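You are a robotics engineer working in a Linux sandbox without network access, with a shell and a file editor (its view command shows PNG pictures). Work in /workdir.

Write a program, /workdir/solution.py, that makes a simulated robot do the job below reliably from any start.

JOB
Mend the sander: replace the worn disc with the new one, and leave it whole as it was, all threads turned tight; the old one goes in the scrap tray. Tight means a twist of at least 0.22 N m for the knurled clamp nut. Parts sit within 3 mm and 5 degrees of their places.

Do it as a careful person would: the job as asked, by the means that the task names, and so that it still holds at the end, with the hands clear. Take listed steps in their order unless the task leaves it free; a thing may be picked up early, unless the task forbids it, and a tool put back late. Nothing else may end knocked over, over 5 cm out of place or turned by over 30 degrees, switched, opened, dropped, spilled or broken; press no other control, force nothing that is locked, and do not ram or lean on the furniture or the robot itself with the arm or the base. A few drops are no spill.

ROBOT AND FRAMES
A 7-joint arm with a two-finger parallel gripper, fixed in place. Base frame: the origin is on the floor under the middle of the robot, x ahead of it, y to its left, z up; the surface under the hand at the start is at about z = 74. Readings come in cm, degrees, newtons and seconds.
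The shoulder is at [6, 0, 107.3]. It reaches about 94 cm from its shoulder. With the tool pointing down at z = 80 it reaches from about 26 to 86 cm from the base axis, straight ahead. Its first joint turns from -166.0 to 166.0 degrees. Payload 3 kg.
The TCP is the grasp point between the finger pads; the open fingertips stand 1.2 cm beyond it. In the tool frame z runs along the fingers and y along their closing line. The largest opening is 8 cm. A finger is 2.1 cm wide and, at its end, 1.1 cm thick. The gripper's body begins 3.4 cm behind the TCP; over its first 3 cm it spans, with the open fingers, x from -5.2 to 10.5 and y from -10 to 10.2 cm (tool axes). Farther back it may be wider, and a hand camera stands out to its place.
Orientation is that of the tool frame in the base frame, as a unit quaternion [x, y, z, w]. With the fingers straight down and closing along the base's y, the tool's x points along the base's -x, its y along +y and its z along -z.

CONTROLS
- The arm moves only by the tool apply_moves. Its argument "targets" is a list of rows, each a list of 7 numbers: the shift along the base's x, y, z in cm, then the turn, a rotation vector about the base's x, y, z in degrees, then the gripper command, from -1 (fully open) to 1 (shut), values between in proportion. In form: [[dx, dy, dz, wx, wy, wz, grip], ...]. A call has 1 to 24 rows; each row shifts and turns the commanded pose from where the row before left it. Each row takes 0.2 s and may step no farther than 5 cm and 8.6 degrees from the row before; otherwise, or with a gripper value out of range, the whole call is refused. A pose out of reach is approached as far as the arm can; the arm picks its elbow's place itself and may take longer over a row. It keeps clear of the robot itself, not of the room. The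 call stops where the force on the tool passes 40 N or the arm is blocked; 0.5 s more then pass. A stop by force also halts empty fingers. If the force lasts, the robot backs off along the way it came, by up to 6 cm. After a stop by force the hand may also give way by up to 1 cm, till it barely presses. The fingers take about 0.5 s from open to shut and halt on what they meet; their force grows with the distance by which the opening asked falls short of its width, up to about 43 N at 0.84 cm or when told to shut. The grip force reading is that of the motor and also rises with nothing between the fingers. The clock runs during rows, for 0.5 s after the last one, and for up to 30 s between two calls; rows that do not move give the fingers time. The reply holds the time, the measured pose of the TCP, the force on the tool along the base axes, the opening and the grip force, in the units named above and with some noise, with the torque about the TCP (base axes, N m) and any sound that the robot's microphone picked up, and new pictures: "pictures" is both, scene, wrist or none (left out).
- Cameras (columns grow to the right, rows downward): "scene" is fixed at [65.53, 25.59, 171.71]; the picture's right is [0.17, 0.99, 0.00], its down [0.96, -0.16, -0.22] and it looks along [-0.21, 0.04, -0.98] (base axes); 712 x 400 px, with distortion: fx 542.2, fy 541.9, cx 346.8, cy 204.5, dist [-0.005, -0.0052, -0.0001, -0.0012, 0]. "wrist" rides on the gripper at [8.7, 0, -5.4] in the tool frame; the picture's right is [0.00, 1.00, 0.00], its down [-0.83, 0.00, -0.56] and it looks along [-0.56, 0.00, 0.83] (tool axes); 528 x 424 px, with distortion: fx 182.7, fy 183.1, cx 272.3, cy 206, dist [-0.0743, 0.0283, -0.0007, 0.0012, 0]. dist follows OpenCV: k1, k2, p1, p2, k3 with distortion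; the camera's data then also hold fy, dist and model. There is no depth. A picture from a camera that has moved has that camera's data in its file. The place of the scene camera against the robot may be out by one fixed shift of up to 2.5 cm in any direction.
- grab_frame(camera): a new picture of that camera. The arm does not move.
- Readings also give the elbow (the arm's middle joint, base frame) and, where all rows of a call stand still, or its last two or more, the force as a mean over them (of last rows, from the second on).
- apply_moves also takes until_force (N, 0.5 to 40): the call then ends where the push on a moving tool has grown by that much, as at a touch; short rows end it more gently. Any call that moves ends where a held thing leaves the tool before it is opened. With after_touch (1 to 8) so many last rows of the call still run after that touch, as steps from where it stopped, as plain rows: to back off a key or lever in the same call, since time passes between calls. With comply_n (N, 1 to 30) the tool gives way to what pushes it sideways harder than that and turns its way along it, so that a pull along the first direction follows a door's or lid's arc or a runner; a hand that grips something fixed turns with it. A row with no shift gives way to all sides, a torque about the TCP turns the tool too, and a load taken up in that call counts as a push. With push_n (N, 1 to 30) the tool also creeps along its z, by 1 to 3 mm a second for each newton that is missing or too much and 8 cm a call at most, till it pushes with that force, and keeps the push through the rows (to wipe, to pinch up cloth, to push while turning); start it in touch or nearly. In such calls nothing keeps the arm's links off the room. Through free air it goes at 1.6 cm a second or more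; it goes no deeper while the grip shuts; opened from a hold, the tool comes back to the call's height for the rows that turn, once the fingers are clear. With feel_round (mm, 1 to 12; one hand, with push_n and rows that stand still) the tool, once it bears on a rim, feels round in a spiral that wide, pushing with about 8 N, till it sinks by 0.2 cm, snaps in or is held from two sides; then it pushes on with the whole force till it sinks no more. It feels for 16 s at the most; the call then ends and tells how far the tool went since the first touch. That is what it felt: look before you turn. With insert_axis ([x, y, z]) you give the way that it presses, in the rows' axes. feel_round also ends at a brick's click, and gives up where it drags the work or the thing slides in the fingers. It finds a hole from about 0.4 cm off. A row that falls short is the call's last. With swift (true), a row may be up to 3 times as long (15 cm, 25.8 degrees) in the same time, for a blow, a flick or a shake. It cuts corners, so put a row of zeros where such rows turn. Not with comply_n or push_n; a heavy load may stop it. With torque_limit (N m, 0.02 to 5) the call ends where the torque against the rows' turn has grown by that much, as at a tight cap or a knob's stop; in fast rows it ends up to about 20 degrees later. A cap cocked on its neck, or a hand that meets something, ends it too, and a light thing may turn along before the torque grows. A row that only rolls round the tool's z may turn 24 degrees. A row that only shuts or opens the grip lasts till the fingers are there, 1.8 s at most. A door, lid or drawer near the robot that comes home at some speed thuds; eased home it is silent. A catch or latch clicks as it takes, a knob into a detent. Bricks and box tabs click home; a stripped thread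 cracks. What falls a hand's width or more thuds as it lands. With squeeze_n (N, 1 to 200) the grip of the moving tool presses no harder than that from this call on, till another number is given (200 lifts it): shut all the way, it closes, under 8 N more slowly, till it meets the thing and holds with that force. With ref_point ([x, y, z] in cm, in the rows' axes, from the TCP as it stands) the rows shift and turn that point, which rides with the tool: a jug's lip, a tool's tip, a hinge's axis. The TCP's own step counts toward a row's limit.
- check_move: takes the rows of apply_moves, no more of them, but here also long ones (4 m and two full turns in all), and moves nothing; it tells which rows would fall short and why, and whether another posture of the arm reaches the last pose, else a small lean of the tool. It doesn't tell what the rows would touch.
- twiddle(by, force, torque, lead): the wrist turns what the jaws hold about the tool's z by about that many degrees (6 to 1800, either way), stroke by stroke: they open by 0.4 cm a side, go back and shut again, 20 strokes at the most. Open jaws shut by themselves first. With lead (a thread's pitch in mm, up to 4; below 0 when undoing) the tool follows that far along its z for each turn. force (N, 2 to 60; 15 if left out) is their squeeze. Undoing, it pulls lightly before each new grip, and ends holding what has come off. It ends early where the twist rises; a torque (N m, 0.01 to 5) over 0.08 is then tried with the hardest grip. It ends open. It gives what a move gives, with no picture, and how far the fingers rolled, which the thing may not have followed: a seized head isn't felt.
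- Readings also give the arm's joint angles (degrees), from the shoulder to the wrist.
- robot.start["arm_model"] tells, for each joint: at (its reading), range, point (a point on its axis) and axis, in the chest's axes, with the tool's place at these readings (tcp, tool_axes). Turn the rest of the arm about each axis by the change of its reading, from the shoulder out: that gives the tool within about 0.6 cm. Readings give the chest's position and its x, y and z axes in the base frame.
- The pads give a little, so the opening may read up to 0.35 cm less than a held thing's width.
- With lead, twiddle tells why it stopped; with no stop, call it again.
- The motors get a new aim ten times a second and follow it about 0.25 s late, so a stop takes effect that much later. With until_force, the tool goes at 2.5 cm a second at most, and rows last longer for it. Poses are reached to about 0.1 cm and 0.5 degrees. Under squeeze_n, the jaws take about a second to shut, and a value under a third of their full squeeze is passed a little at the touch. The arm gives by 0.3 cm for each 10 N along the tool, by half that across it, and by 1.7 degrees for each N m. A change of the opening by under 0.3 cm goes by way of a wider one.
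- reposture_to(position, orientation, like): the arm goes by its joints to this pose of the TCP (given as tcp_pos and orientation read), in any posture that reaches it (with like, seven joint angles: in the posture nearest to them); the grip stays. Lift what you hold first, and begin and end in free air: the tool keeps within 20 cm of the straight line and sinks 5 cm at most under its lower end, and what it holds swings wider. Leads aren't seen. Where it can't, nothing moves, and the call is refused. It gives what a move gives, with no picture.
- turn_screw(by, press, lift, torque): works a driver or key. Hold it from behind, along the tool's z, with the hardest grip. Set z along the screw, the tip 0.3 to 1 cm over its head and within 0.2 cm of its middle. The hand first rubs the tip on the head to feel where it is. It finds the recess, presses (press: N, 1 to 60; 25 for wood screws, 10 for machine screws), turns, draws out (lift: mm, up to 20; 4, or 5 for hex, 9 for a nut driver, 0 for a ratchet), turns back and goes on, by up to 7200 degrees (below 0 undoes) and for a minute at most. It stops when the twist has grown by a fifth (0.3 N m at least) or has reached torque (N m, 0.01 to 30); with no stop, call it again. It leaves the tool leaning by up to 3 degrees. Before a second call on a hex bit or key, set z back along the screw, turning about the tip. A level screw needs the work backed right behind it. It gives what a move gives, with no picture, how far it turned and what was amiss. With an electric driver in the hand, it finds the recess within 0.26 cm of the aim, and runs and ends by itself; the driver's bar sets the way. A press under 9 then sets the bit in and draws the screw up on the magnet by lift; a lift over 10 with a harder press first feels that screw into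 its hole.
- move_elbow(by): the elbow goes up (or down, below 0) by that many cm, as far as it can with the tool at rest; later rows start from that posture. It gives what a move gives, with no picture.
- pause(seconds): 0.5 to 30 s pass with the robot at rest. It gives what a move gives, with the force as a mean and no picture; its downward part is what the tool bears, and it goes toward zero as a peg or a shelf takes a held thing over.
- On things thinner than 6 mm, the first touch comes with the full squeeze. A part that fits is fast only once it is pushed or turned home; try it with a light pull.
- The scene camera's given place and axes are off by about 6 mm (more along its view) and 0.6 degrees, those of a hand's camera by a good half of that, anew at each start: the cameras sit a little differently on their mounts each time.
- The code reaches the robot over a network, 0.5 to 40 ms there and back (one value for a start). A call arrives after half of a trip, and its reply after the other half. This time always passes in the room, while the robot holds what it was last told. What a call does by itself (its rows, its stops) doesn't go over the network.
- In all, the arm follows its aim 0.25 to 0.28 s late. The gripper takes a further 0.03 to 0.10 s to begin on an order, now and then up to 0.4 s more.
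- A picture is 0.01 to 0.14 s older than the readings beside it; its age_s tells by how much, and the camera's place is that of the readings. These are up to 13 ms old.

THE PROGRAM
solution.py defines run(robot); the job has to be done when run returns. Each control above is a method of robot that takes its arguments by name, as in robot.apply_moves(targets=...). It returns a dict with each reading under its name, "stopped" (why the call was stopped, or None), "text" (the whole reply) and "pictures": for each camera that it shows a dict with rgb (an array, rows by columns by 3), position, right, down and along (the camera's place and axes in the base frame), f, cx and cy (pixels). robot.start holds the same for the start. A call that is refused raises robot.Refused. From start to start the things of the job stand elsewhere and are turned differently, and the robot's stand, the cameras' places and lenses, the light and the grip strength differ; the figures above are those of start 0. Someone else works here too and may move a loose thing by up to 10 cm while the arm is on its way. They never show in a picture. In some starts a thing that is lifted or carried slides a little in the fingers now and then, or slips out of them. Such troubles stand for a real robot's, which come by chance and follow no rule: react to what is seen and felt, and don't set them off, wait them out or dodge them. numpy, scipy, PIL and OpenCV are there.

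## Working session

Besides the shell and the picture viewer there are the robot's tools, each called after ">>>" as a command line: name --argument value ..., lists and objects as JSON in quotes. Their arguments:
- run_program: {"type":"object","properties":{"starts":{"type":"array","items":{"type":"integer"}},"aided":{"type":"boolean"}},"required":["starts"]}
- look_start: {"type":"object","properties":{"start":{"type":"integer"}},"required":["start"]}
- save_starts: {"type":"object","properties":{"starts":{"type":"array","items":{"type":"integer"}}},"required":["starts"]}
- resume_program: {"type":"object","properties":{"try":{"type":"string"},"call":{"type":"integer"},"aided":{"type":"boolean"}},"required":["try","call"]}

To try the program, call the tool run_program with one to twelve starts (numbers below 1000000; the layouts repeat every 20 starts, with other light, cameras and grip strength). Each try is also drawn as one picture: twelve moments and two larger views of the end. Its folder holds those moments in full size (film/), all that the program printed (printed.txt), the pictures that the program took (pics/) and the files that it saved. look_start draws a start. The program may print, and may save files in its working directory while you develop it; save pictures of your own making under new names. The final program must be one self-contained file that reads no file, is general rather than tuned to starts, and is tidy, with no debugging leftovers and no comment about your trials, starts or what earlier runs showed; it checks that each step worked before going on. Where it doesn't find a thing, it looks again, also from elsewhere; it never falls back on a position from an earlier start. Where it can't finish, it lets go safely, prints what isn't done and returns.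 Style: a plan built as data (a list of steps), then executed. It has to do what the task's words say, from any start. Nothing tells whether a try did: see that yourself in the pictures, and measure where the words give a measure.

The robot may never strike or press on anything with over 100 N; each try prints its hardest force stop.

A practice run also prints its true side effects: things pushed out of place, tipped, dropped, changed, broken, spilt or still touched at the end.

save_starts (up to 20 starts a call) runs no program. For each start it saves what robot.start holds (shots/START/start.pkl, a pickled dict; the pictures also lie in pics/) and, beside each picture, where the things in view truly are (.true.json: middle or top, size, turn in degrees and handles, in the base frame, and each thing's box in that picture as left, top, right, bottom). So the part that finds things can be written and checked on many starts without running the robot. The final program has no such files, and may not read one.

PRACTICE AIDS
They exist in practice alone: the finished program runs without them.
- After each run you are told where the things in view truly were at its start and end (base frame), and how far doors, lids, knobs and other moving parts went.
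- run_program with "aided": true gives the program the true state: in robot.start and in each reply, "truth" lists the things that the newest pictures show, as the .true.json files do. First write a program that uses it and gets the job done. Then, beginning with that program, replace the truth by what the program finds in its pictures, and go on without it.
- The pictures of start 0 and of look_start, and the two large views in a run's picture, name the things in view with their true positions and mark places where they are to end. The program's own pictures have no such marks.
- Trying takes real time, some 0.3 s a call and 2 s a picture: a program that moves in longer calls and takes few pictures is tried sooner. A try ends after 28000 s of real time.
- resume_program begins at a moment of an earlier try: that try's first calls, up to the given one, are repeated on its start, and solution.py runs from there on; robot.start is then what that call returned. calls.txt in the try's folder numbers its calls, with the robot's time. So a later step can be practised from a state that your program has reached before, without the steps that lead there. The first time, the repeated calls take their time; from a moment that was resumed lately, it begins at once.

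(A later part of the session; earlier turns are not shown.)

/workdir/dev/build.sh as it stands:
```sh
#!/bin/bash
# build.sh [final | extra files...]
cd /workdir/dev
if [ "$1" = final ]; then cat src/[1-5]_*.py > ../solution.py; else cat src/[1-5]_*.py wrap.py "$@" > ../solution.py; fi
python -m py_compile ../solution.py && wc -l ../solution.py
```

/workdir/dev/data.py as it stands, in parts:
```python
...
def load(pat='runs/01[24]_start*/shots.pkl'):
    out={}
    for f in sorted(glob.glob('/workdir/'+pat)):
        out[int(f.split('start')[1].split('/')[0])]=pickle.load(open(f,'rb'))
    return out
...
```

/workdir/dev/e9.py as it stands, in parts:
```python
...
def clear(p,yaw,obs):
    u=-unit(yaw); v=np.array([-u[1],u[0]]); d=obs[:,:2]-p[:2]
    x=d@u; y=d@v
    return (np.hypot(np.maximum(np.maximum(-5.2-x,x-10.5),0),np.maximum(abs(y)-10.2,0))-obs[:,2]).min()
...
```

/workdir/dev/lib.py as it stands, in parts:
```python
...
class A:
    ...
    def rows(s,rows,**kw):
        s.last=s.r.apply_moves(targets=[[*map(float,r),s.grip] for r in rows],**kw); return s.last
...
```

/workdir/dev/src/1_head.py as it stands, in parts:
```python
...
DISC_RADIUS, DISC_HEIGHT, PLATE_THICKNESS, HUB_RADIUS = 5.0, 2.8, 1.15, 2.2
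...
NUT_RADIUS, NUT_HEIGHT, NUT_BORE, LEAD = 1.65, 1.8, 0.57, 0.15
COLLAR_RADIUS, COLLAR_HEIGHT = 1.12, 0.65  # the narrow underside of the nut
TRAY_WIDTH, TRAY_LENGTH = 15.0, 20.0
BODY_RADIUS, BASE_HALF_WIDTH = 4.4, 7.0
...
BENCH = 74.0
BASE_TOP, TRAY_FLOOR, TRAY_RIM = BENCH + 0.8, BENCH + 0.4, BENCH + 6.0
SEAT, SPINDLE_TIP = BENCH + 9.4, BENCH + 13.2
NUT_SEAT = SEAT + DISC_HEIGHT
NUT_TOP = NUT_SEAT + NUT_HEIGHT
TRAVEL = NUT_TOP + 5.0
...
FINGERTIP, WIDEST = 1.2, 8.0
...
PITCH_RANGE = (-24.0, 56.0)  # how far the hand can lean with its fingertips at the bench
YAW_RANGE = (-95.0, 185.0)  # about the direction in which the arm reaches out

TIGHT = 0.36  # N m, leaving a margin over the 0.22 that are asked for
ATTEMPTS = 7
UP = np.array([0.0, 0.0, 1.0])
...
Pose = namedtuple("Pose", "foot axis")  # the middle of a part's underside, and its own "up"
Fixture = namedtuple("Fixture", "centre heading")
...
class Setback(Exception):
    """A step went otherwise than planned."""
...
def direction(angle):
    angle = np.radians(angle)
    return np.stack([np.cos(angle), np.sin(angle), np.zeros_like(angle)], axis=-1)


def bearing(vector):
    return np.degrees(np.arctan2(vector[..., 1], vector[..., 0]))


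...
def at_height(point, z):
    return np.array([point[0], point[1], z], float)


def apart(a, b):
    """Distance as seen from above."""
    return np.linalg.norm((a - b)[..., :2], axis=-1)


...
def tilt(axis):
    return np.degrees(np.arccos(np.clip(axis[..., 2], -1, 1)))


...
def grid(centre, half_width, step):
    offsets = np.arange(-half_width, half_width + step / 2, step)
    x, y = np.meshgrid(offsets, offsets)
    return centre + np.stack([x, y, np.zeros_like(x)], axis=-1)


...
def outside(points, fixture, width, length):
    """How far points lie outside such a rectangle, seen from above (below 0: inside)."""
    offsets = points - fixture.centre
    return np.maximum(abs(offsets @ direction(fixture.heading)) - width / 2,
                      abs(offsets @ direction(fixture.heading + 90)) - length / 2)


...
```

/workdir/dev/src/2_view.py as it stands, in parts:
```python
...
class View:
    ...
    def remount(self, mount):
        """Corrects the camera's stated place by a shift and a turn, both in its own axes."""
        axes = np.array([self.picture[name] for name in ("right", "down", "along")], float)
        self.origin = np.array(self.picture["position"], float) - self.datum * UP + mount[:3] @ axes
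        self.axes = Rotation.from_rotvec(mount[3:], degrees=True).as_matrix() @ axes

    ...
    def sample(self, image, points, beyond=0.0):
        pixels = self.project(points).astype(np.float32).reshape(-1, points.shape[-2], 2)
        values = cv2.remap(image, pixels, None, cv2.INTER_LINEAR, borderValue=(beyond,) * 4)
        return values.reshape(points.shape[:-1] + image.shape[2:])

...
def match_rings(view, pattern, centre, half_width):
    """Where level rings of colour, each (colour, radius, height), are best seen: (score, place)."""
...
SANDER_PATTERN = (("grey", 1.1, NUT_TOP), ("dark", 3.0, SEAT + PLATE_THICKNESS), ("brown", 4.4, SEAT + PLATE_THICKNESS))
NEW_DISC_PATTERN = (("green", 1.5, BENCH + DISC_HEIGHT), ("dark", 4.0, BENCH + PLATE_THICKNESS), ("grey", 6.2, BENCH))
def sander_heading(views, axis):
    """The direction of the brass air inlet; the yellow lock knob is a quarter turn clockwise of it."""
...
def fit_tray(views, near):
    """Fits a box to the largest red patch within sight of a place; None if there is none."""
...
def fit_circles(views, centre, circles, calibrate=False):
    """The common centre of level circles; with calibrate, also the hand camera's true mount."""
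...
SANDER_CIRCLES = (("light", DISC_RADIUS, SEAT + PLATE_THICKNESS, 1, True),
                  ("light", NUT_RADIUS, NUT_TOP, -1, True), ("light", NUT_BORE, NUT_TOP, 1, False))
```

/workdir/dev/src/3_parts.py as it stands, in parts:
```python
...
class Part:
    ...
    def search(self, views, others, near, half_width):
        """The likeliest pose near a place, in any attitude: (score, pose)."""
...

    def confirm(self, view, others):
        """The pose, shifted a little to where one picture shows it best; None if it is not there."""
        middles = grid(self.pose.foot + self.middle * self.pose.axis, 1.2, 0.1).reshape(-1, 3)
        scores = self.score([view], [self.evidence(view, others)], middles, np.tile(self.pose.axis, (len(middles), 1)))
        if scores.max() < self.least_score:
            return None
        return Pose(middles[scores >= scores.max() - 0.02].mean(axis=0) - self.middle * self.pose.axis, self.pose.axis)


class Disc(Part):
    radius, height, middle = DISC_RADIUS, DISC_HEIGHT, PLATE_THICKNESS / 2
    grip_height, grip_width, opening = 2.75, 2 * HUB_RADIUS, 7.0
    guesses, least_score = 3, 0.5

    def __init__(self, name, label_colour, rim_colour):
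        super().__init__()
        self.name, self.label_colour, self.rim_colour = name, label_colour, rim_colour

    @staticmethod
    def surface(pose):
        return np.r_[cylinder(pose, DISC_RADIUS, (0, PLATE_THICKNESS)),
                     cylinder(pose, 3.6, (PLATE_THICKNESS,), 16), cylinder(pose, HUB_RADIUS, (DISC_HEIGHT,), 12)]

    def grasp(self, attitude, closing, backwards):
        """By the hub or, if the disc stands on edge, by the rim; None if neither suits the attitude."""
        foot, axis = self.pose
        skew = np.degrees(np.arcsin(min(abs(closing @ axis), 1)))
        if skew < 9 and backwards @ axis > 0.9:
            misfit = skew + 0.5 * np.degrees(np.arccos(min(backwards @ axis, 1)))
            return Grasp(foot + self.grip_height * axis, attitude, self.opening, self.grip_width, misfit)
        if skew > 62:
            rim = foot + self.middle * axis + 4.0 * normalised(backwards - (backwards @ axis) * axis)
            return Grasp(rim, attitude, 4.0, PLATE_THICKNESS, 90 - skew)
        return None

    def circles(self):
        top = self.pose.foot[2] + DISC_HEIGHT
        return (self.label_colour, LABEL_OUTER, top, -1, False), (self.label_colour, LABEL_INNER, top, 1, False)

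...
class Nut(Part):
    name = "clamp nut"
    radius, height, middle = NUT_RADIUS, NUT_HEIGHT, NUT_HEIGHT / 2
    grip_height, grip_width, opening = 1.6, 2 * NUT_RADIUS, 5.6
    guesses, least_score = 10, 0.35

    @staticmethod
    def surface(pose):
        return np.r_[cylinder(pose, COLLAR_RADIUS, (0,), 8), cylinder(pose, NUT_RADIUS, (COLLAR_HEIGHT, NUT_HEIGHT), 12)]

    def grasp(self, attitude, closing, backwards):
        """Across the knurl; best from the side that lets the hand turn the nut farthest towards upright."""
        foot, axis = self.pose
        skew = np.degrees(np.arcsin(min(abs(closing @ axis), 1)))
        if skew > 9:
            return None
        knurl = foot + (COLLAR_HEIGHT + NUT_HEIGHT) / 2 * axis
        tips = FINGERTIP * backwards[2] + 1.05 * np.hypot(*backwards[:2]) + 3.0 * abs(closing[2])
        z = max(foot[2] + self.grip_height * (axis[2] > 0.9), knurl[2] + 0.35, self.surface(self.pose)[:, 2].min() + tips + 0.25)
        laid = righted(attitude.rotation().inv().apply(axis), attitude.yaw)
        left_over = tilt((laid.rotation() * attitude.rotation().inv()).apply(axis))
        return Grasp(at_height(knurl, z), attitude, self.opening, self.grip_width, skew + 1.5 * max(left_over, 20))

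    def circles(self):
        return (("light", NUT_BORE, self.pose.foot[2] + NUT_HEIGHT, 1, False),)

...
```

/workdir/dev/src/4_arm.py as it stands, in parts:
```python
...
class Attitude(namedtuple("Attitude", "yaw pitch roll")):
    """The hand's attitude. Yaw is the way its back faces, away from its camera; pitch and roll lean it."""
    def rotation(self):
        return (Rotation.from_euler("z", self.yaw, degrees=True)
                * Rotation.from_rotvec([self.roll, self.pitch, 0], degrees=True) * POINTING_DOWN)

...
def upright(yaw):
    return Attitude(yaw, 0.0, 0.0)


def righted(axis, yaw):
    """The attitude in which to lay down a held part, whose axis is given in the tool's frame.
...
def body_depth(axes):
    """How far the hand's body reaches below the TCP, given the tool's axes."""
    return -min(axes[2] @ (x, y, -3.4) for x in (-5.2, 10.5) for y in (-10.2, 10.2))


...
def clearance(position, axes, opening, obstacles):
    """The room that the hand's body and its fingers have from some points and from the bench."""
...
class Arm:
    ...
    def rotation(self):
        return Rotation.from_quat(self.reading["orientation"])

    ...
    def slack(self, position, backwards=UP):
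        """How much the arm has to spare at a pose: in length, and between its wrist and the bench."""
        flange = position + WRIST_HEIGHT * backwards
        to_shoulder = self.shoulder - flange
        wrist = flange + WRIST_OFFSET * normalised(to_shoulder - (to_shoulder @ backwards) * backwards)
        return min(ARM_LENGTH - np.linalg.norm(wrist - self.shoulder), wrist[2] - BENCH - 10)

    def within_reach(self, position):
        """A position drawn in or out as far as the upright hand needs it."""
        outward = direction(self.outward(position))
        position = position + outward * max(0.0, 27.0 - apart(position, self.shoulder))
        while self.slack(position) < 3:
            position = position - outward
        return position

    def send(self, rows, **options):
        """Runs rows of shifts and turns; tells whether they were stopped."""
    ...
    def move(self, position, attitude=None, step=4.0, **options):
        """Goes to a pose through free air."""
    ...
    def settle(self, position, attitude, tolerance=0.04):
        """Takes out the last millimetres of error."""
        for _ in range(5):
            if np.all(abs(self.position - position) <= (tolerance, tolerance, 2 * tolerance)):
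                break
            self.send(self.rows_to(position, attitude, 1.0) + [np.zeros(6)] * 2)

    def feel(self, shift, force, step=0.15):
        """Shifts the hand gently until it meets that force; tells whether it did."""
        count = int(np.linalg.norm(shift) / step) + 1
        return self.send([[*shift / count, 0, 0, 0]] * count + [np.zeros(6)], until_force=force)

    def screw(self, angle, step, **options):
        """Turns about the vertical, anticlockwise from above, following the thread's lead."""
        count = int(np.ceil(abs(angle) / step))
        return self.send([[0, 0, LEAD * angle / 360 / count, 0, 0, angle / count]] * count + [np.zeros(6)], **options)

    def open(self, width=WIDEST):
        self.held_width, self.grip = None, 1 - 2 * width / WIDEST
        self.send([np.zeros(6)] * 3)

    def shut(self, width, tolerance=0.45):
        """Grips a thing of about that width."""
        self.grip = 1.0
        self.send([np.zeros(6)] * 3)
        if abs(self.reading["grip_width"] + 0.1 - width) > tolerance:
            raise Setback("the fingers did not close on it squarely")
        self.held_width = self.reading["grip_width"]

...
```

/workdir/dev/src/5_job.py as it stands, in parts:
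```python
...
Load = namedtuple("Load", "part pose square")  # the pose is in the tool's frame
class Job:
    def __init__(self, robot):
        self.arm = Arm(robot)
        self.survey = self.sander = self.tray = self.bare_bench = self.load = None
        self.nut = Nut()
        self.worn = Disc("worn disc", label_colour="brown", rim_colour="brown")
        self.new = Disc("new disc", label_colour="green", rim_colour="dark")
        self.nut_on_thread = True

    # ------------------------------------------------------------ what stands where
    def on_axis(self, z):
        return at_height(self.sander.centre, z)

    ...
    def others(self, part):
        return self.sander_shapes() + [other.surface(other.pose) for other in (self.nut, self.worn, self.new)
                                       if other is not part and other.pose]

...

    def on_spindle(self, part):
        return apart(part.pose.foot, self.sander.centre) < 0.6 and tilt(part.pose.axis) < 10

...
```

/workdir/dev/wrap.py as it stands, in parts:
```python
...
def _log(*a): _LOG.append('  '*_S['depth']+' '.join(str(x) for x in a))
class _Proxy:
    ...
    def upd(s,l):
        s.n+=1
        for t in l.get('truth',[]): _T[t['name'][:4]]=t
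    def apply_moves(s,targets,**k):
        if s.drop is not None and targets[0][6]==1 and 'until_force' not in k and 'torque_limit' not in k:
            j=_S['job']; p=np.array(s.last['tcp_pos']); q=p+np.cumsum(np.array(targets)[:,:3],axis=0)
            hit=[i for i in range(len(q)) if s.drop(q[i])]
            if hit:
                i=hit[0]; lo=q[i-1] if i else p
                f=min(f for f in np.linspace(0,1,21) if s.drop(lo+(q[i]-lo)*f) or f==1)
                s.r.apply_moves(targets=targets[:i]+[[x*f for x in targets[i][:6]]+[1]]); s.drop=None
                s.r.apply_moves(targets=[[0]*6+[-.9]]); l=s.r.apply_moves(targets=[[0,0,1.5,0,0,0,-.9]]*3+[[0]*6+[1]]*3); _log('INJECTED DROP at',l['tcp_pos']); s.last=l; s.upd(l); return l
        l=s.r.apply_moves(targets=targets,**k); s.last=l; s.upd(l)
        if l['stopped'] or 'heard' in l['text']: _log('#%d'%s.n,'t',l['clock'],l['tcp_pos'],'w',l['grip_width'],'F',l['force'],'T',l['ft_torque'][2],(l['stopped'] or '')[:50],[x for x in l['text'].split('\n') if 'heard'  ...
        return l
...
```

```bash
cd /workdir/dev/src; cat > ../ed.py <<'E'
def sub(f,a,b):
    s=open(f).read(); assert a in s,(f,a); open(f,'w').write(s.replace(a,b))
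def between(f,a,b,new):
    s=open(f).read(); i=s.index(a); j=s.index(b,i) if b else len(s); open(f,'w').write(s[:i]+new+s[j:])
E
python - <<'E'
exec(open('../ed.py').read())
sub('1_head.py','TIGHT = 0.36','TIGHT = 0.33')
sub('3_parts.py','''    def confirm(self''','''    def at_rest(self, pose):
        """A pose close to one in which the part rests on the bench is taken to be that one."""
        middle = pose.foot + self.middle * pose.axis
        for angle, height in ((0, self.middle), (90, self.radius), (180, self.height - self.middle)):
            if abs(tilt(pose.axis) - angle) < self.tilt_error and abs(middle[2] - BENCH - height) < 0.4:
                axis = np.cos(np.radians(angle)) * UP + np.sin(np.radians(angle)) * direction(bearing(pose.axis))
                return Pose(at_height(middle, BENCH + height) - self.middle * axis, axis)
        return pose

    def confirm(self''')
sub('3_parts.py','guesses, least_score = 3, 0.5','guesses, least_score, tilt_error = 3, 0.45, 5')
sub('3_parts.py','guesses, least_score = 10, 0.35','guesses, least_score, tilt_error = 10, 0.5, 18')
sub('3_parts.py','if scores.max() < self.least_score:','if scores.max() < 0.85 * self.least_score:')
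sub('3_parts.py','''        if skew > 9:
            return None
        knurl''','''        if skew > 13:
            return None
        knurl''')
sub('3_parts.py','skew + 1.5 * max(left_over, 20))','\n                     0.5 * skew + 20 * (z - knurl[2]) + 1.5 * max(left_over, 25))')
sub('3_parts.py','self.grip_width, \n','self.grip_width,\n')
between('5_job.py','    def on_spindle',None,'''    def on_spindle(self, pose):
        return apart(pose.foot, self.sander.centre) < 0.5 and tilt(pose.axis) < 12

    def in_tray(self, part):
        points = part.surface(part.pose)
        return outside(points, self.tray, TRAY_WIDTH, TRAY_LENGTH).max() < 0.8 and points[:, 2].max() < TRAY_RIM + 0.5

    # ------------------------------------------------------------ looking

    def rise(self, z=TRAVEL):
        """Draws the hand back along its fingers, gently at first, and then up to a height."""
        arm = self.arm
        attitude, way = arm.attitude, z - arm.position[2]
        if way < 0.5:
            return
        goal = arm.position + min(way, 8.0) * attitude.backwards()
        if all(arm.feel(min(z - arm.position[2], 3.0) * attitude.backwards(), force=15, step=0.4) for _ in range(4)):
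            raise Setback("the hand is caught on something")
        if tilt(attitude.backwards()) > 5:
            arm.move(goal, attitude, step=2.5)
        arm.move(at_height(goal, z), attitude, step=2.5)

    def look_round(self, place):
        """Four pictures of a place from all sides, each at 30 degrees from the vertical."""
        arm = self.arm
        self.rise()
        short = np.tan(np.radians(30)) * (TRAVEL + 5.4 - np.clip(place[2], BENCH + 3, NUT_TOP)) - 8.7
        yaws = arm.outward(place) + np.array([-90, 0, 90, 180])
        views = []
        for yaw in sorted(yaws, reverse=bool(arm.attitude.yaw > yaws.mean())):
            arm.move(arm.within_reach(at_height(place, TRAVEL) - short * direction(yaw)), upright(yaw))
            views.append(arm.view())
        return views

    def overview(self, place):
        self.rise()
        outward = self.arm.outward(place)
        self.arm.move(self.arm.within_reach(at_height(place, TRAVEL + 11) - 6 * direction(outward)), upright(outward))
        return self.arm.view()

    def locate(self, part):
        """Looks for a part where it was last seen, then all round the sander."""
        rings = [self.on_axis(BENCH) + radius * direction(self.sander.heading + np.arange(0, 360, 60)) for radius in (18, 38)]
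        places = [place for ring in rings for place in sorted(ring, key=lambda point: apart(point, part.last_seen))]
        for place in [part.last_seen, self.on_axis(NUT_TOP), *places]:
            for _ in range(2):
                views = self.look_round(place)
                score, pose = part.search(views, self.others(part), place, 18)
                middle = pose.foot + part.middle * pose.axis
                if score < 0.85 * part.least_score or np.linalg.norm(middle - place) < 6:
                    break
                place = middle
            if score >= part.least_score:
                self.tray = fit_tray(views, self.tray.centre) or self.tray
                return part.place(Pose(self.on_axis(pose.foot[2]), UP) if self.on_spindle(pose) else part.at_rest(pose))
        raise Setback(f"the {part.name} is not to be seen")

    def look_again(self, part):
        view = self.arm.view()
        pose = part.confirm(view, self.others(part))
        if pose is None:
            part.pose = None
            raise Setback(f"the {part.name} is not where it was")
        if not self.on_spindle(part.pose):
            part.place(pose)
        return view

    # ------------------------------------------------------------ picking up and laying down

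    def best_grasp(self, part):
        """Of the ways to grip a part as it lies, the one with room to spare and the least lean."""
        foot, axis = part.pose
        obstacles = self.obstacles(part)
        obstacles = obstacles[np.linalg.norm(np.cross(obstacles - foot, axis), axis=1) > 1.0]
        leans = [(pitch, roll) for pitch in np.arange(PITCH_RANGE[0], 49, 8) for roll in np.arange(-24, 25, 8)]
        best, best_merit = None, -np.inf
        for attitude in (Attitude(yaw, *lean) for yaw in self.arm.yaws(foot, 10) for lean in leans):
            axes = attitude.rotation().as_matrix()
            backwards = -axes[:, 2]
            grasp = part.grasp(attitude, axes[:, 1], backwards)
            if grasp is None or min(self.arm.slack(grasp.position + way * backwards, backwards) for way in (0, 14)) < 1.5:
                continue
            body, fingers = clearance(grasp.position, axes, grasp.opening, obstacles)
            merit = (min(body, 2.5) + 3 * min(fingers, 0.25) - grasp.misfit / 8 - np.sqrt(tilt(backwards)) / 2.5
                     - abs(attitude.yaw - self.arm.outward(foot) - np.mean(YAW_RANGE)) / 300)
            if body > 0.2 and fingers > -0.2 and merit > best_merit:
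                best, best_merit = grasp, merit
        if best is None:
            part.pose = None
            raise Setback(f"the {part.name} lies so that the hand cannot grip it")
        return best

    def pick_up(self, part):
        """Grips a part, looking twice more on the way to it in case it has been moved."""
        arm = self.arm
        if part.pose is None:
            self.locate(part)
        if part is self.nut and self.on_spindle(part.pose):
            return self.unscrew()
        grasp = self.best_grasp(part)
        offset, backwards = grasp.position - part.pose.foot, grasp.attitude.backwards()
        self.rise()
        arm.grip = 1 - 2 * grasp.opening / WIDEST
        above = grasp.position + min(10.0, max(TRAVEL - grasp.position[2], 7.0)) * backwards
        arm.move(at_height(above, max(above[2], TRAVEL)), grasp.attitude)
        views = [self.look_again(part)]
        arm.move(part.pose.foot + offset + 6.0 * backwards, grasp.attitude, step=3.0)
        views.append(self.look_again(part))
        level = tilt(part.pose.axis) == 0
        if level and not self.on_spindle(part.pose):
            part.place(Pose(fit_circles(views, part.pose.foot, part.circles())[0], UP))
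        pose, part.pose = part.pose, None
        goal = pose.foot + offset
        arm.move(goal + 4.0 * backwards, grasp.attitude)
        if not arm.feel(goal + 0.2 * backwards - arm.position, force=4, step=0.4):
            arm.settle(goal, grasp.attitude)
        elif np.linalg.norm(goal - arm.position) < 1.2:
            arm.feel(0.25 * backwards, force=8)
            level = False
        else:
            raise Setback(f"the fingers met something above the {part.name}")
        arm.shut(grasp.width)
        self.take_load(part, pose, square=level and tilt(backwards) < 1)

    def take_load(self, part, pose, square):
        in_tool = self.arm.rotation.inv().apply([pose.foot - self.arm.position, pose.axis])
        self.load, part.pose = Load(part, Pose(*in_tool), square), None

    def carried(self, attitude):
        """For the held part at an attitude: its middle from the TCP, and how far it hangs below the TCP."""
        part, pose = self.load.part, Pose(*attitude.rotation().apply(self.load.pose))
        return pose.foot + part.middle * pose.axis, -part.surface(pose)[:, 2].min()

    def carry_to(self, place, attitude):
        """Lifts the held part clear of the spindle and brings its middle over a place."""
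        hang = max(max(self.carried(way)[1], body_depth(way.rotation().as_matrix())) for way in (attitude, self.arm.attitude))
        z = SPINDLE_TIP + 2.0 + hang
        self.rise(z)
        self.arm.move(at_height(place - self.carried(attitude)[0], z), attitude, step=2.5)

    def lay_down(self, place, yaw, floor, rim):
        """Lowers the held part until it touches the floor or the hand is down at the rim, and lets go."""
        arm, (part, pose, _) = self.arm, self.load
        attitude = righted(pose.axis, yaw)
        middle, hang = self.carried(attitude)
        hand_limit = rim + body_depth(attitude.rotation().as_matrix())
        self.carry_to(place, attitude)
        arm.move(at_height(place - middle, max(max(floor + 3.5, rim + 0.5) + hang, hand_limit + 1)), attitude, step=2.5)
        lowest = max(floor + hang - 0.8, hand_limit)
        touched = arm.feel((lowest - arm.position[2]) * UP, force=3)
        if arm.position[2] > max(floor + hang, hand_limit) + part.most_slide or not (touched or lowest == hand_limit):
            self.bare_bench = [spot for spot in self.bare_bench if apart(spot[0], place) > 9]
            raise Setback(f"the place for the {part.name} is not free")
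        part.place(Pose(at_height(arm.position + middle, floor), UP))
        if attitude != upright(yaw):
            part.pose = None
        self.load = None
        arm.open(part.opening)
        self.rise()

    def map_bare_bench(self, views):
        """Notes, for places round the sander, how far the bench is bare and unbroken about them."""
        places = grid(self.on_axis(BENCH), 40, 0.5)
        slopes = [np.hypot(*np.gradient(np.log(view.sample(view.light, places, np.nan) + 0.05))) for view in views]
        bare = np.sum([slope < 0.03 for slope in slopes], axis=0) > np.sum([slope >= 0.03 for slope in slopes], axis=0)
        room = cv2.distanceTransform(bare.astype(np.uint8), cv2.DIST_L2, 5) * 0.5
        labels = cv2.connectedComponents((room > 1.5).astype(np.uint8))[1]
        room[~np.isin(labels, labels[outside(places, self.sander, 2 * BASE_HALF_WIDTH, 2 * BASE_HALF_WIDTH) < 4])] = 0
        self.bare_bench = list(zip(places[::4, ::4].reshape(-1, 3), room[::4, ::4].ravel()))

    def free_spot(self):
        """A bare patch of the bench for the held part, in easy reach and with room for the hand: (place, yaw)."""
        arm, (part, pose, _) = self.arm, self.load
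        obstacles = self.obstacles(part)
        leaning = righted(pose.axis, 0) != upright(0)
        best, best_merit = None, -np.inf
        for place, room in self.bare_bench:
            distance = apart(place, self.sander.centre)
            room = min(room, apart(obstacles, place).min()) - part.radius
            if room < 1.0 or distance > 30 or arm.slack(place + 2 * UP) < 3 or apart(place, arm.shoulder) < 32:
                continue
            for yaw in arm.yaws(place, 20):
                attitude = righted(pose.axis, yaw)
                position = place + self.carried(attitude)[1] * UP
                ways = [attitude, Attitude(yaw, PITCH_RANGE[0], 0.0)] if leaning else [attitude]
                body = min(clearance(position + UP, way.rotation().as_matrix(), WIDEST, obstacles)[0] for way in ways)
                merit = min(room, 7) + min(body, 3) - distance / 2.5 - abs(yaw - arm.attitude.yaw) / 200
                if body > 1.5 and merit > best_merit and min(arm.slack(position + back * way.backwards(), way.backwards())
                                                             for way in ways for back in (0, 10)) > 2.5:
                    best, best_merit = (place, yaw), merit
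        if best is None:
            raise Setback("there is no free spot on the bench")
        return best

    def put_away(self):
        """Lays the held part down: the worn disc in the tray, any other on the bench."""
        if self.load.part is self.worn:
            lowest_yaw = self.arm.outward(self.tray.centre) - 45
            yaw = lowest_yaw + (self.tray.heading + 90 - lowest_yaw) % 180
            self.lay_down(self.tray.centre, yaw, floor=TRAY_FLOOR, rim=TRAY_RIM + 1.0)
            self.worn.pose = None
        else:
            self.lay_down(*self.free_spot(), floor=BENCH, rim=BENCH)

    def grip_squarely(self, part):
        """Ends holding a part upright and in the middle of the fingers, laying it aside first if need be."""
        for _ in range(6):
            self.pick_up(part)
            if self.load.square:
                return
            self.put_away()
        raise Setback(f"the {part.name} cannot be gripped squarely")

    def make_safe(self):
        """Empties the hand, without dropping anything, and lifts it clear."""
        arm = self.arm
        try:
            if self.load and arm.held_width:
                self.put_away()
        except (Setback, arm.robot.Refused):
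            if self.load and arm.held_width:
                arm.feel((BENCH - arm.position[2]) * UP, force=3, step=0.4)
        finally:
            if self.load:
                self.load.part.last_seen = arm.position
            self.load = None
            arm.open(min(WIDEST, max(arm.reading["grip_width"] + 1.5, 3.0)))
            self.rise()

    # ------------------------------------------------------------ the nut on its thread

    def touch_nut(self):
        """The height of the top of the nut on the spindle, felt with shut fingers."""
        arm = self.arm
        attitude = upright(np.clip(arm.attitude.yaw, *arm.yaws(self.sander.centre, 20)[[1, -2]]))
        if arm.held_width:
            arm.open(self.nut.opening)
        self.rise(NUT_TOP + FINGERTIP + 2.0)
        arm.move(self.on_axis(arm.position[2]), attitude)
        arm.grip = 1.0
        arm.move(self.on_axis(NUT_TOP + FINGERTIP + 2.0), attitude, step=1.0)
        if not arm.feel(-3.5 * UP, force=2, step=0.1):
            self.nut.pose = None
            raise Setback("the nut is not to be felt on the spindle")
        top = arm.position[2] - FINGERTIP
        arm.move(arm.position + 1.5 * UP, attitude)
        return top

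    def grip_on_spindle(self, top, turn):
        """Grips the nut, given the height of its top, with the wrist turned that far from the outward direction."""
        arm, goal = self.arm, self.on_axis(top - NUT_HEIGHT + NUT_GRIP_ON_SPINDLE)
        attitude = upright(arm.outward(goal) + turn)
        arm.open(self.nut.opening)
        if arm.position[2] > goal[2] + 0.5:
            arm.move(self.on_axis(arm.position[2]), attitude)
        arm.move(goal, attitude, step=1.0)
        arm.settle(goal, attitude, tolerance=0.08)
        arm.shut(self.nut.grip_width)

    def thread_holds(self):
        """Tries the gripped nut with a light pull."""
        return self.arm.feel(0.6 * UP, force=5)

    def unscrew(self):
        """Undoes the nut half a turn at a time until it comes away in the hand."""
        arm, top = self.arm, self.touch_nut()
        for _ in range(24):
            self.grip_on_spindle(top, -45)
            if arm.screw(180, 20, torque_limit=1.0):
                raise Setback("the nut does not turn")
            top += LEAD / 2
            if not self.thread_holds():
                return self.take_load(self.nut, Pose(arm.position - NUT_GRIP_ON_SPINDLE * UP, UP), square=True)
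        raise Setback("the nut does not come off")

    def start_thread(self):
        """Sets the held nut on the spindle's tip and turns it until the thread has it."""
        arm = self.arm
        attitude = upright(arm.outward(self.sander.centre) + 135)
        self.carry_to(self.sander.centre, attitude)
        for _ in range(3):
            arm.move(self.on_axis(SPINDLE_TIP + self.nut.grip_height + 1.5), attitude)
            arm.settle(self.on_axis(arm.position[2]), attitude)
            if not arm.feel(-2.4 * UP, force=3, step=0.1):
                raise Setback("the nut missed the spindle")
            arm.screw(-180, 12, torque_limit=TIGHT / 2)
            if self.thread_holds():
                self.load = None
                return self.nut.place(Pose(self.on_axis(SPINDLE_TIP), UP))
        raise Setback("the thread does not take the nut")

    def run_down(self, top):
        """Turns the nut on half a turn at a time until it resists."""
        for _ in range(24):
            self.grip_on_spindle(max(top, NUT_TOP), 135)
            if self.arm.screw(-180, 8, torque_limit=TIGHT / 2):
                return
            top -= LEAD / 2

    # ------------------------------------------------------------ the steps

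    def find_the_sander(self):
        arm = self.arm
        for sweep in (None, 0, 40, 80, 40, 0, -40, -80):
            if sweep is not None:
                arm.move(at_height(arm.shoulder + 45 * direction(float(sweep)), TRAVEL + 19), upright(sweep))
            for camera in ("scene", "wrist"):
                score, place = match_rings(arm.view(camera), SANDER_PATTERN, arm.shoulder + [20, 0, 0], 80)
                if score < 0.3:
                    continue
                view = self.overview(place)
                score, place = match_rings(view, SANDER_PATTERN, place, 10)
                if score >= 0.3:
                    self.sander, self.survey = Fixture(place, 0.0), view
                    return
        raise Setback("the sander is not to be seen")

    def measure_the_sander(self):
        """Finds the spindle's axis and height, and with them the hand camera's true place."""
        arm = self.arm
        views = self.look_round(self.on_axis(NUT_TOP))
        matches = [match_rings(view, SANDER_PATTERN, self.sander.centre, 5) for view in views]
        if min(score for score, _ in matches) < 0.2:
            raise Setback("the sander does not show from all sides")
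        self.sander = Fixture(np.mean([place for _, place in matches], axis=0), 0.0)
        arm.datum += self.touch_nut() - NUT_TOP
        views.append(self.survey)
        for view in views:
            view.datum = arm.datum
            view.remount(np.zeros(6))
        centre, arm.mount = fit_circles(views, self.sander.centre, SANDER_CIRCLES, calibrate=True)
        self.sander = Fixture(centre, sander_heading(views, centre))
        self.map_bare_bench(views)
        for turn in (45, -45):
            # The fixed nut draws the closing fingers on to its axis.
            self.grip_on_spindle(NUT_TOP, turn)
            closing = direction(arm.attitude.yaw + 90)
            centre = centre + closing * (closing @ (arm.position - centre))
        self.sander = Fixture(centre, self.sander.heading)
        self.nut.place(Pose(self.on_axis(NUT_SEAT), UP))
        self.worn.place(Pose(self.on_axis(SEAT), UP))
        arm.open(self.nut.opening)

    def find_tray_and_disc(self):
        sides = self.sander.centre + 22 * direction(self.sander.heading + np.array([0, 180, 90, -90]))
        for side in [None, *sides]:
            view = self.survey if side is None else self.overview(side)
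            self.tray = self.tray or fit_tray([view], self.sander.centre)
            score, place = match_rings(view, NEW_DISC_PATTERN, self.sander.centre, 45)
            if score > 0.5:
                self.new.place(Pose(at_height(place, BENCH), UP))
            if self.tray and self.new.pose:
                return
        raise Setback("the new disc is not to be seen" if self.tray else "the scrap tray is not to be seen")

    def take_off_the_nut(self):
        self.pick_up(self.nut)
        self.put_away()

    def scrap_the_worn_disc(self):
        if self.worn.pose is None:
            self.locate(self.worn)
        if not self.in_tray(self.worn):
            self.pick_up(self.worn)
            self.put_away()
            self.locate(self.worn)
        if not self.in_tray(self.worn):
            raise Setback("the worn disc does not lie in the tray")

    def fit_the_new_disc(self):
        arm = self.arm
        self.grip_squarely(self.new)
        attitude = upright(np.clip(arm.attitude.yaw, *arm.yaws(self.sander.centre, 20)[[1, -2]]))
        self.carry_to(self.sander.centre, attitude)
        arm.settle(self.on_axis(arm.position[2]), attitude)
        seated = SEAT + self.new.grip_height
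        arm.feel((seated - 0.6 - arm.position[2]) * UP, force=5, step=0.2)
        if arm.position[2] > seated + 0.3:
            arm.send([np.zeros(6)] * 6, push_n=8, feel_round=3)
        if arm.position[2] > seated + self.new.most_slide:
            raise Setback("the new disc does not go over the spindle")
        self.load = None
        self.new.place(Pose(self.on_axis(SEAT), UP))
        arm.open()
        self.rise()
        centre, _ = fit_circles([self.look_again(self.new)], self.new.pose.foot, self.new.circles())
        if apart(centre, self.sander.centre) > 0.3:
            self.new.pose = None
            raise Setback("the new disc does not sit on its flange")

    def screw_on_the_nut(self):
        self.grip_squarely(self.nut)
        self.start_thread()
        top = self.touch_nut()
        while top > NUT_TOP + 0.15:
            self.run_down(top)
            before, top = top, self.touch_nut()
            if top > before - LEAD / 2:
                raise Setback("the nut stopped before it was down on the disc")
        self.nut.place(Pose(self.on_axis(NUT_SEAT), UP))

    def tighten_the_nut(self):
        """Turns slowly until the twist is reached, and proves it with a second grip."""
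        for _ in range(2):
            self.grip_on_spindle(NUT_TOP, 135)
            if not any(self.arm.screw(-46, 2, torque_limit=TIGHT) for _ in range(4)):
                raise Setback("the nut is not tight yet")
        self.arm.open(self.nut.opening)

    def withdraw(self):
        view = self.overview(self.sander.centre)
        for part in (self.new, self.nut):
            if part.confirm(view, self.others(part)) is None:
                raise Setback(f"the {part.name} is not to be seen on the sander")


PLAN = [
    ("find the sander", Job.find_the_sander),
    ("measure the sander", Job.measure_the_sander),
    ("find the scrap tray and the new disc", Job.find_tray_and_disc),
    ("take off the clamp nut and lay it on the bench", Job.take_off_the_nut),
    ("put the worn disc into the scrap tray", Job.scrap_the_worn_disc),
    ("fit the new disc", Job.fit_the_new_disc),
    ("screw the clamp nut on", Job.screw_on_the_nut),
    ("tighten the clamp nut", Job.tighten_the_nut),
    ("take the hand away and look the sander over", Job.withdraw),
]


def perform(job, title, action):
    """Tries one step until it has worked; tells whether it has."""
    for _ in range(ATTEMPTS):
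        try:
            action(job)
            return True
        except (Setback, job.arm.robot.Refused) as setback:
            print(f"While trying to {title}: {setback}.")
        try:
            job.make_safe()
        except (Setback, job.arm.robot.Refused) as setback:
            print(f"While freeing the hand: {setback}.")
    return False


def run(robot):
    job = Job(robot)
    for index, (title, action) in enumerate(PLAN):
        if not perform(job, title, action):
            print("Not done: " + "; ".join(title for title, _ in PLAN[index:]) + ".")
            return
    print("Done: the new disc is on, the nut is tight and the worn disc is in the scrap tray.")
''')
sub('5_job.py','        self.nut_on_thread = True\n','')
sub('1_head.py','TRAY_WIDTH, TRAY_LENGTH =','NUT_GRIP_ON_SPINDLE = 1.5  # the TCP above the nut\'s underside\nTRAY_WIDTH, TRAY_LENGTH =')
sub('3_parts.py','grip_height, grip_width, opening = 2.75, 2 * HUB_RADIUS, 7.0','grip_height, grip_width, opening, most_slide = 2.75, 2 * HUB_RADIUS, 7.0, 1.6')
sub('3_parts.py','grip_height, grip_width, opening = 1.6, 2 * NUT_RADIUS, 5.6','grip_height, grip_width, opening, most_slide = 1.6, 2 * NUT_RADIUS, 5.6, 1.0')
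between('../wrap.py','        if s.drop is not None and','        l=s.r.apply_moves(targets=targets,**k)','''        if s.drop is not None and targets[0][6]==1 and 'until_force' not in k and 'torque_limit' not in k:
            p=np.array(s.last['tcp_pos']); rows=np.array(targets); q=p+np.cumsum(rows[:,:3],axis=0)
            hit=[i for i in range(len(q)) if s.drop(q[i])]
            if hit:
                i=hit[0]; s.drop=None; rows[i:,6]=-.35; rows=rows[:i+2].tolist()+[[0,0,1.5,0,0,0,-.35]]*3+[[0]*6+[1]]*3
                s.r.apply_moves(targets=rows[:24]); l=s.r.apply_moves(targets=[[0]*6+[1]]*3); _log('DROP at',q[i],l['tcp_pos']); s.last=l; s.upd(l); return l
''')
E
cat > /workdir/dev/x3.py <<'E'
_rng=np.random.default_rng(); _left={'worn disc':2,'new disc':2}
def HOOK(job,place,att):
    n=job.load.part.name
    if _left.get(n) and job.load.square:
        c=job.sander.centre
        if n=='worn disc': r=_rng.uniform(5,17); _S['px'].drop=lambda q: apart(q,c)>r and q[2]>90; _left[n]-=1
        elif apart(place,c)<1: r=_rng.uniform(1,11); _S['px'].drop=lambda q: apart(q,c)<r and q[2]>90; _left[n]-=1
PLAN[6:]=[]
E
/workdir/dev/build.sh x3.py
```

```text
1226 ../solution.py
```

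>>> run_program --starts '[26,27,28,29,30,31]' --aided true

```text
start 26: the program ran to its end; ended at 471 s after 244 calls; force stops 0; side effects: none; picture: runs/019_start26/film.png
truly, at the start (base frame, cm): new disc middle [47.7, 48.0, 75.4], turned -28.0 degrees; knurled clamp nut middle [55.9, 36.1, 87.1], turned -45.0 degrees; worn disc middle [55.9, 36.1, 84.8], turned -45.0 degrees; scrap tray top [69.3, 21.2, 74.4], turned -45.0 degrees; scrap tray middle [69.3, 21.2, 77.0], turned -45.0 degrees
truly, at the end (base frame, cm): new disc middle [49.7, 45.8, 75.4], turned 21.0 degrees; knurled clamp nut middle [36.1, 38.0, 74.9], turned -58.0 degrees; worn disc middle [69.5, 21.3, 75.8], turned -150.0 degrees; scrap tray top [69.3, 21.2, 74.4], turned -45.0 degrees; scrap tray middle [69.3, 21.2, 77.0], turned -45.0 degrees
While trying to put the worn disc into the scrap tray: it slipped out of the fingers.
While trying to fit the new disc: it slipped out of the fingers.
While trying to fit the new disc: the new disc lies so that the hand cannot grip it.
While trying to fit the new disc: the new disc lies so that the hand cannot grip it.
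While trying to fit the new disc: the new disc lies so that the hand cannot grip it.
While trying to fit the new disc: the new disc lies so that the hand cannot grip it.
While trying to fit the new disc: the new disc lies so that the hand cannot grip it.
While trying to fit the new disc: the new disc lies so that the hand cannot grip it.
Not done: fit the new disc.

start 27: the program ran to its end; ended at 697 s after 335 calls; force stops 0; side effects: none; picture: runs/019_start27/film.png
truly, at the start (base frame, cm): new disc middle [41.6, 59.5, 75.4], turned -2.0 degrees; knurled clamp nut middle [48.8, 43.1, 87.1], turned -45.0 degrees; worn disc middle [48.8, 43.1, 84.8], turned -45.0 degrees; scrap tray top [62.2, 28.3, 74.4], turned -45.0 degrees
truly, at the end (base frame, cm): new disc middle [30.8, 71.3, 75.4], turned 144.0 degrees; knurled clamp nut middle [24.7, 55.2, 74.9], turned 28.0 degrees; worn disc middle [62.1, 27.8, 75.8], turned 64.0 degrees; scrap tray top [63.1, 27.4, 74.4], turned -45.0 degrees
While trying to take off the clamp nut and lay it on the bench: it slipped out of the fingers.
While trying to take off the clamp nut and lay it on the bench: the place for the clamp nut is not free.
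While trying to put the worn disc into the scrap tray: it slipped out of the fingers.
While trying to fit the new disc: it slipped out of the fingers.
While trying to fit the new disc: the new disc lies so that the hand cannot grip it.
While trying to fit the new disc: the new disc lies so that the hand cannot grip it.
While trying to fit the new disc: the new disc lies so that the hand cannot grip it.
While trying to fit the new disc: the new disc lies so that the hand cannot grip it.
While trying to fit the new disc: the new disc lies so that the hand cannot grip it.
While trying to fit the new disc: the new disc lies so that the hand cannot grip it.
Not done: fit the new disc.

start 28: the program ran to its end; ended at 563 s after 301 calls; force stops 0; side effects: none; picture: runs/019_start28/film.png
truly, at the start (base frame, cm): new disc middle [34.3, 37.5, 75.4], turned 35.0 degrees; knurled clamp nut middle [48.8, 29.0, 87.1], turned -45.0 degrees; worn disc middle [48.8, 29.0, 84.8], turned -45.0 degrees; scrap tray top [62.2, 14.1, 74.4], turned -45.0 degrees
truly, at the end (base frame, cm): new disc middle [48.8, 28.9, 84.8], turned 41.0 degrees; knurled clamp nut middle [38.9, 19.0, 74.9], turned -167.0 degrees; worn disc middle [62.5, 14.2, 75.8], turned 157.0 degrees; scrap tray top [62.5, 13.9, 74.4], turned -46.0 degrees; scrap tray middle [62.5, 13.9, 77.0], turned -46.0 degrees
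While trying to put the worn disc into the scrap tray: it slipped out of the fingers.
While trying to fit the new disc: it slipped out of the fingers.
While trying to fit the new disc: it slipped out of the fingers.
Done: the new disc is on, the nut is tight and the worn disc is in the scrap tray.

start 29: the program ran to its end; ended at 490 s after 245 calls; force stops 0; side effects: head disc new was dropped, not set down; picture: runs/019_start29/film.png
truly, at the start (base frame, cm): new disc middle [38.8, 53.9, 75.4], turned 169.0 degrees; knurled clamp nut middle [45.2, 39.6, 87.1], turned -45.0 degrees; worn disc middle [45.2, 39.6, 84.8], turned -45.0 degrees; scrap tray top [58.7, 24.8, 74.4], turned -45.0 degrees; blue plug middle [76.7, -10.9, 74.7], turned 44.0 degrees; scrap tray middle [58.7, 24.8, 77.0], turned -45.0 degrees; red plug middle [83.1, -7.4, 74.7], turned 44.0 degrees
truly, at the end (base frame, cm): new disc middle [45.3, 39.6, 84.8], turned 155.0 degrees; knurled clamp nut middle [25.3, 41.5, 74.9], turned -34.0 degrees; worn disc middle [61.1, 22.1, 75.8], turned 0.0 degrees; scrap tray top [61.7, 21.2, 74.4], turned -45.0 degrees; scrap tray middle [61.7, 21.2, 77.0], turned -45.0 degrees
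While trying to put the worn disc into the scrap tray: it slipped out of the fingers.
While trying to fit the new disc: it slipped out of the fingers.
While trying to fit the new disc: it slipped out of the fingers.
Done: the new disc is on, the nut is tight and the worn disc is in the scrap tray.

start 30: the program ran to its end; ended at 459 s after 238 calls; force stops 0; side effects: none; picture: runs/019_start30/film.png
truly, at the start (base frame, cm): new disc middle [35.7, 60.5, 75.4], turned 157.0 degrees; knurled clamp nut middle [45.3, 46.7, 87.1], turned -45.0 degrees; worn disc middle [45.3, 46.7, 84.8], turned -45.0 degrees; scrap tray top [58.7, 31.8, 74.4], turned -45.0 degrees; scrap tray middle [58.7, 31.8, 77.0], turned -45.0 degrees
truly, at the end (base frame, cm): new disc middle [38.7, 56.6, 75.4], turned -98.0 degrees; knurled clamp nut middle [29.2, 40.6, 74.9], turned -180.0 degrees; worn disc middle [58.2, 31.9, 75.8], turned -101.0 degrees; scrap tray top [58.7, 31.8, 74.4], turned -45.0 degrees; scrap tray middle [58.7, 31.8, 77.0], turned -45.0 degrees
While trying to put the worn disc into the scrap tray: it slipped out of the fingers.
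While trying to fit the new disc: it slipped out of the fingers.
While trying to fit the new disc: the new disc lies so that the hand cannot grip it.
While trying to fit the new disc: the new disc lies so that the hand cannot grip it.
While trying to fit the new disc: the new disc lies so that the hand cannot grip it.
While trying to fit the new disc: the new disc lies so that the hand cannot grip it.
While trying to fit the new disc: the new disc lies so that the hand cannot grip it.
While trying to fit the new disc: the new disc lies so that the hand cannot grip it.
Not done: fit the new disc.

start 31: the program ran to its end; ended at 456 s after 238 calls; force stops 0; side effects: head disc worn was dropped, not set down; head disc new was dropped, not set down; picture: runs/019_start31/film.png
truly, at the start (base frame, cm): new disc middle [35.7, 51.8, 75.4], turned -40.0 degrees; knurled clamp nut middle [45.3, 32.5, 87.1], turned -45.0 degrees; worn disc middle [45.3, 32.5, 84.8], turned -45.0 degrees; scrap tray top [58.7, 17.7, 74.4], turned -45.0 degrees; scrap tray middle [58.7, 17.7, 77.0], turned -45.0 degrees
truly, at the end (base frame, cm): new disc middle [32.7, 51.4, 75.4], turned -20.0 degrees; knurled clamp nut middle [25.3, 34.6, 74.9], turned -58.0 degrees; worn disc middle [60.1, 16.8, 75.8], turned 165.0 degrees; scrap tray top [58.9, 17.5, 74.4], turned -45.0 degrees
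While trying to put the worn disc into the scrap tray: it slipped out of the fingers.
While trying to fit the new disc: it slipped out of the fingers.
While trying to fit the new disc: it slipped out of the fingers.
While trying to fit the new disc: the new disc lies so that the hand cannot grip it.
While trying to fit the new disc: the new disc lies so that the hand cannot grip it.
While trying to fit the new disc: the new disc lies so that the hand cannot grip it.
While trying to fit the new disc: the new disc lies so that the hand cannot grip it.
While trying to fit the new disc: the new disc lies so that the hand cannot grip it.
Not done: fit the new disc.
```

```bash
cd /workdir && ls && ls runs | tail -30 && cat dev/build.sh dev/lg.sh && wc -l dev/src/*
```

```text
__pycache__
dev
pics
runs
shots
solution.py
start0
012_start2
012_start3
012_start4
013_start0
014_start10
014_start11
014_start12
014_start13
014_start14
014_start15
014_start17
014_start5
014_start6
014_start7
014_start8
014_start9
015_start20
015_start21
016_start8
017_start22
017_start23
017_start24
017_start25
018_start3
019_start26
019_start27
019_start28
019_start29
019_start30
019_start31
#!/bin/bash
# build.sh [final | extra files...]
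cd /workdir/dev
if [ "$1" = final ]; then cat src/[1-5]_*.py > ../solution.py; else cat src/[1-5]_*.py wrap.py "$@" > ../solution.py; fi
python -m py_compile ../solution.py && wc -l ../solution.py
#!/bin/bash
# short log view
for d in "$@"; do echo "=== $d"; grep -E 'DROP|search|best_grasp|!!|take_load|^sander|Trace|Error' runs/$d/log.txt | sed -E 's/^ +//; s/ \. \. / /; s/clamp nut/nut/; s/ t [0-9]+//; s/Pose\(\[[^]]*\] /(/' | cut -c1-150; done
  125 dev/src/1_head.py
  164 dev/src/2_view.py
  205 dev/src/3_parts.py
  169 dev/src/4_arm.py
  487 dev/src/5_job.py
 1150 total
```

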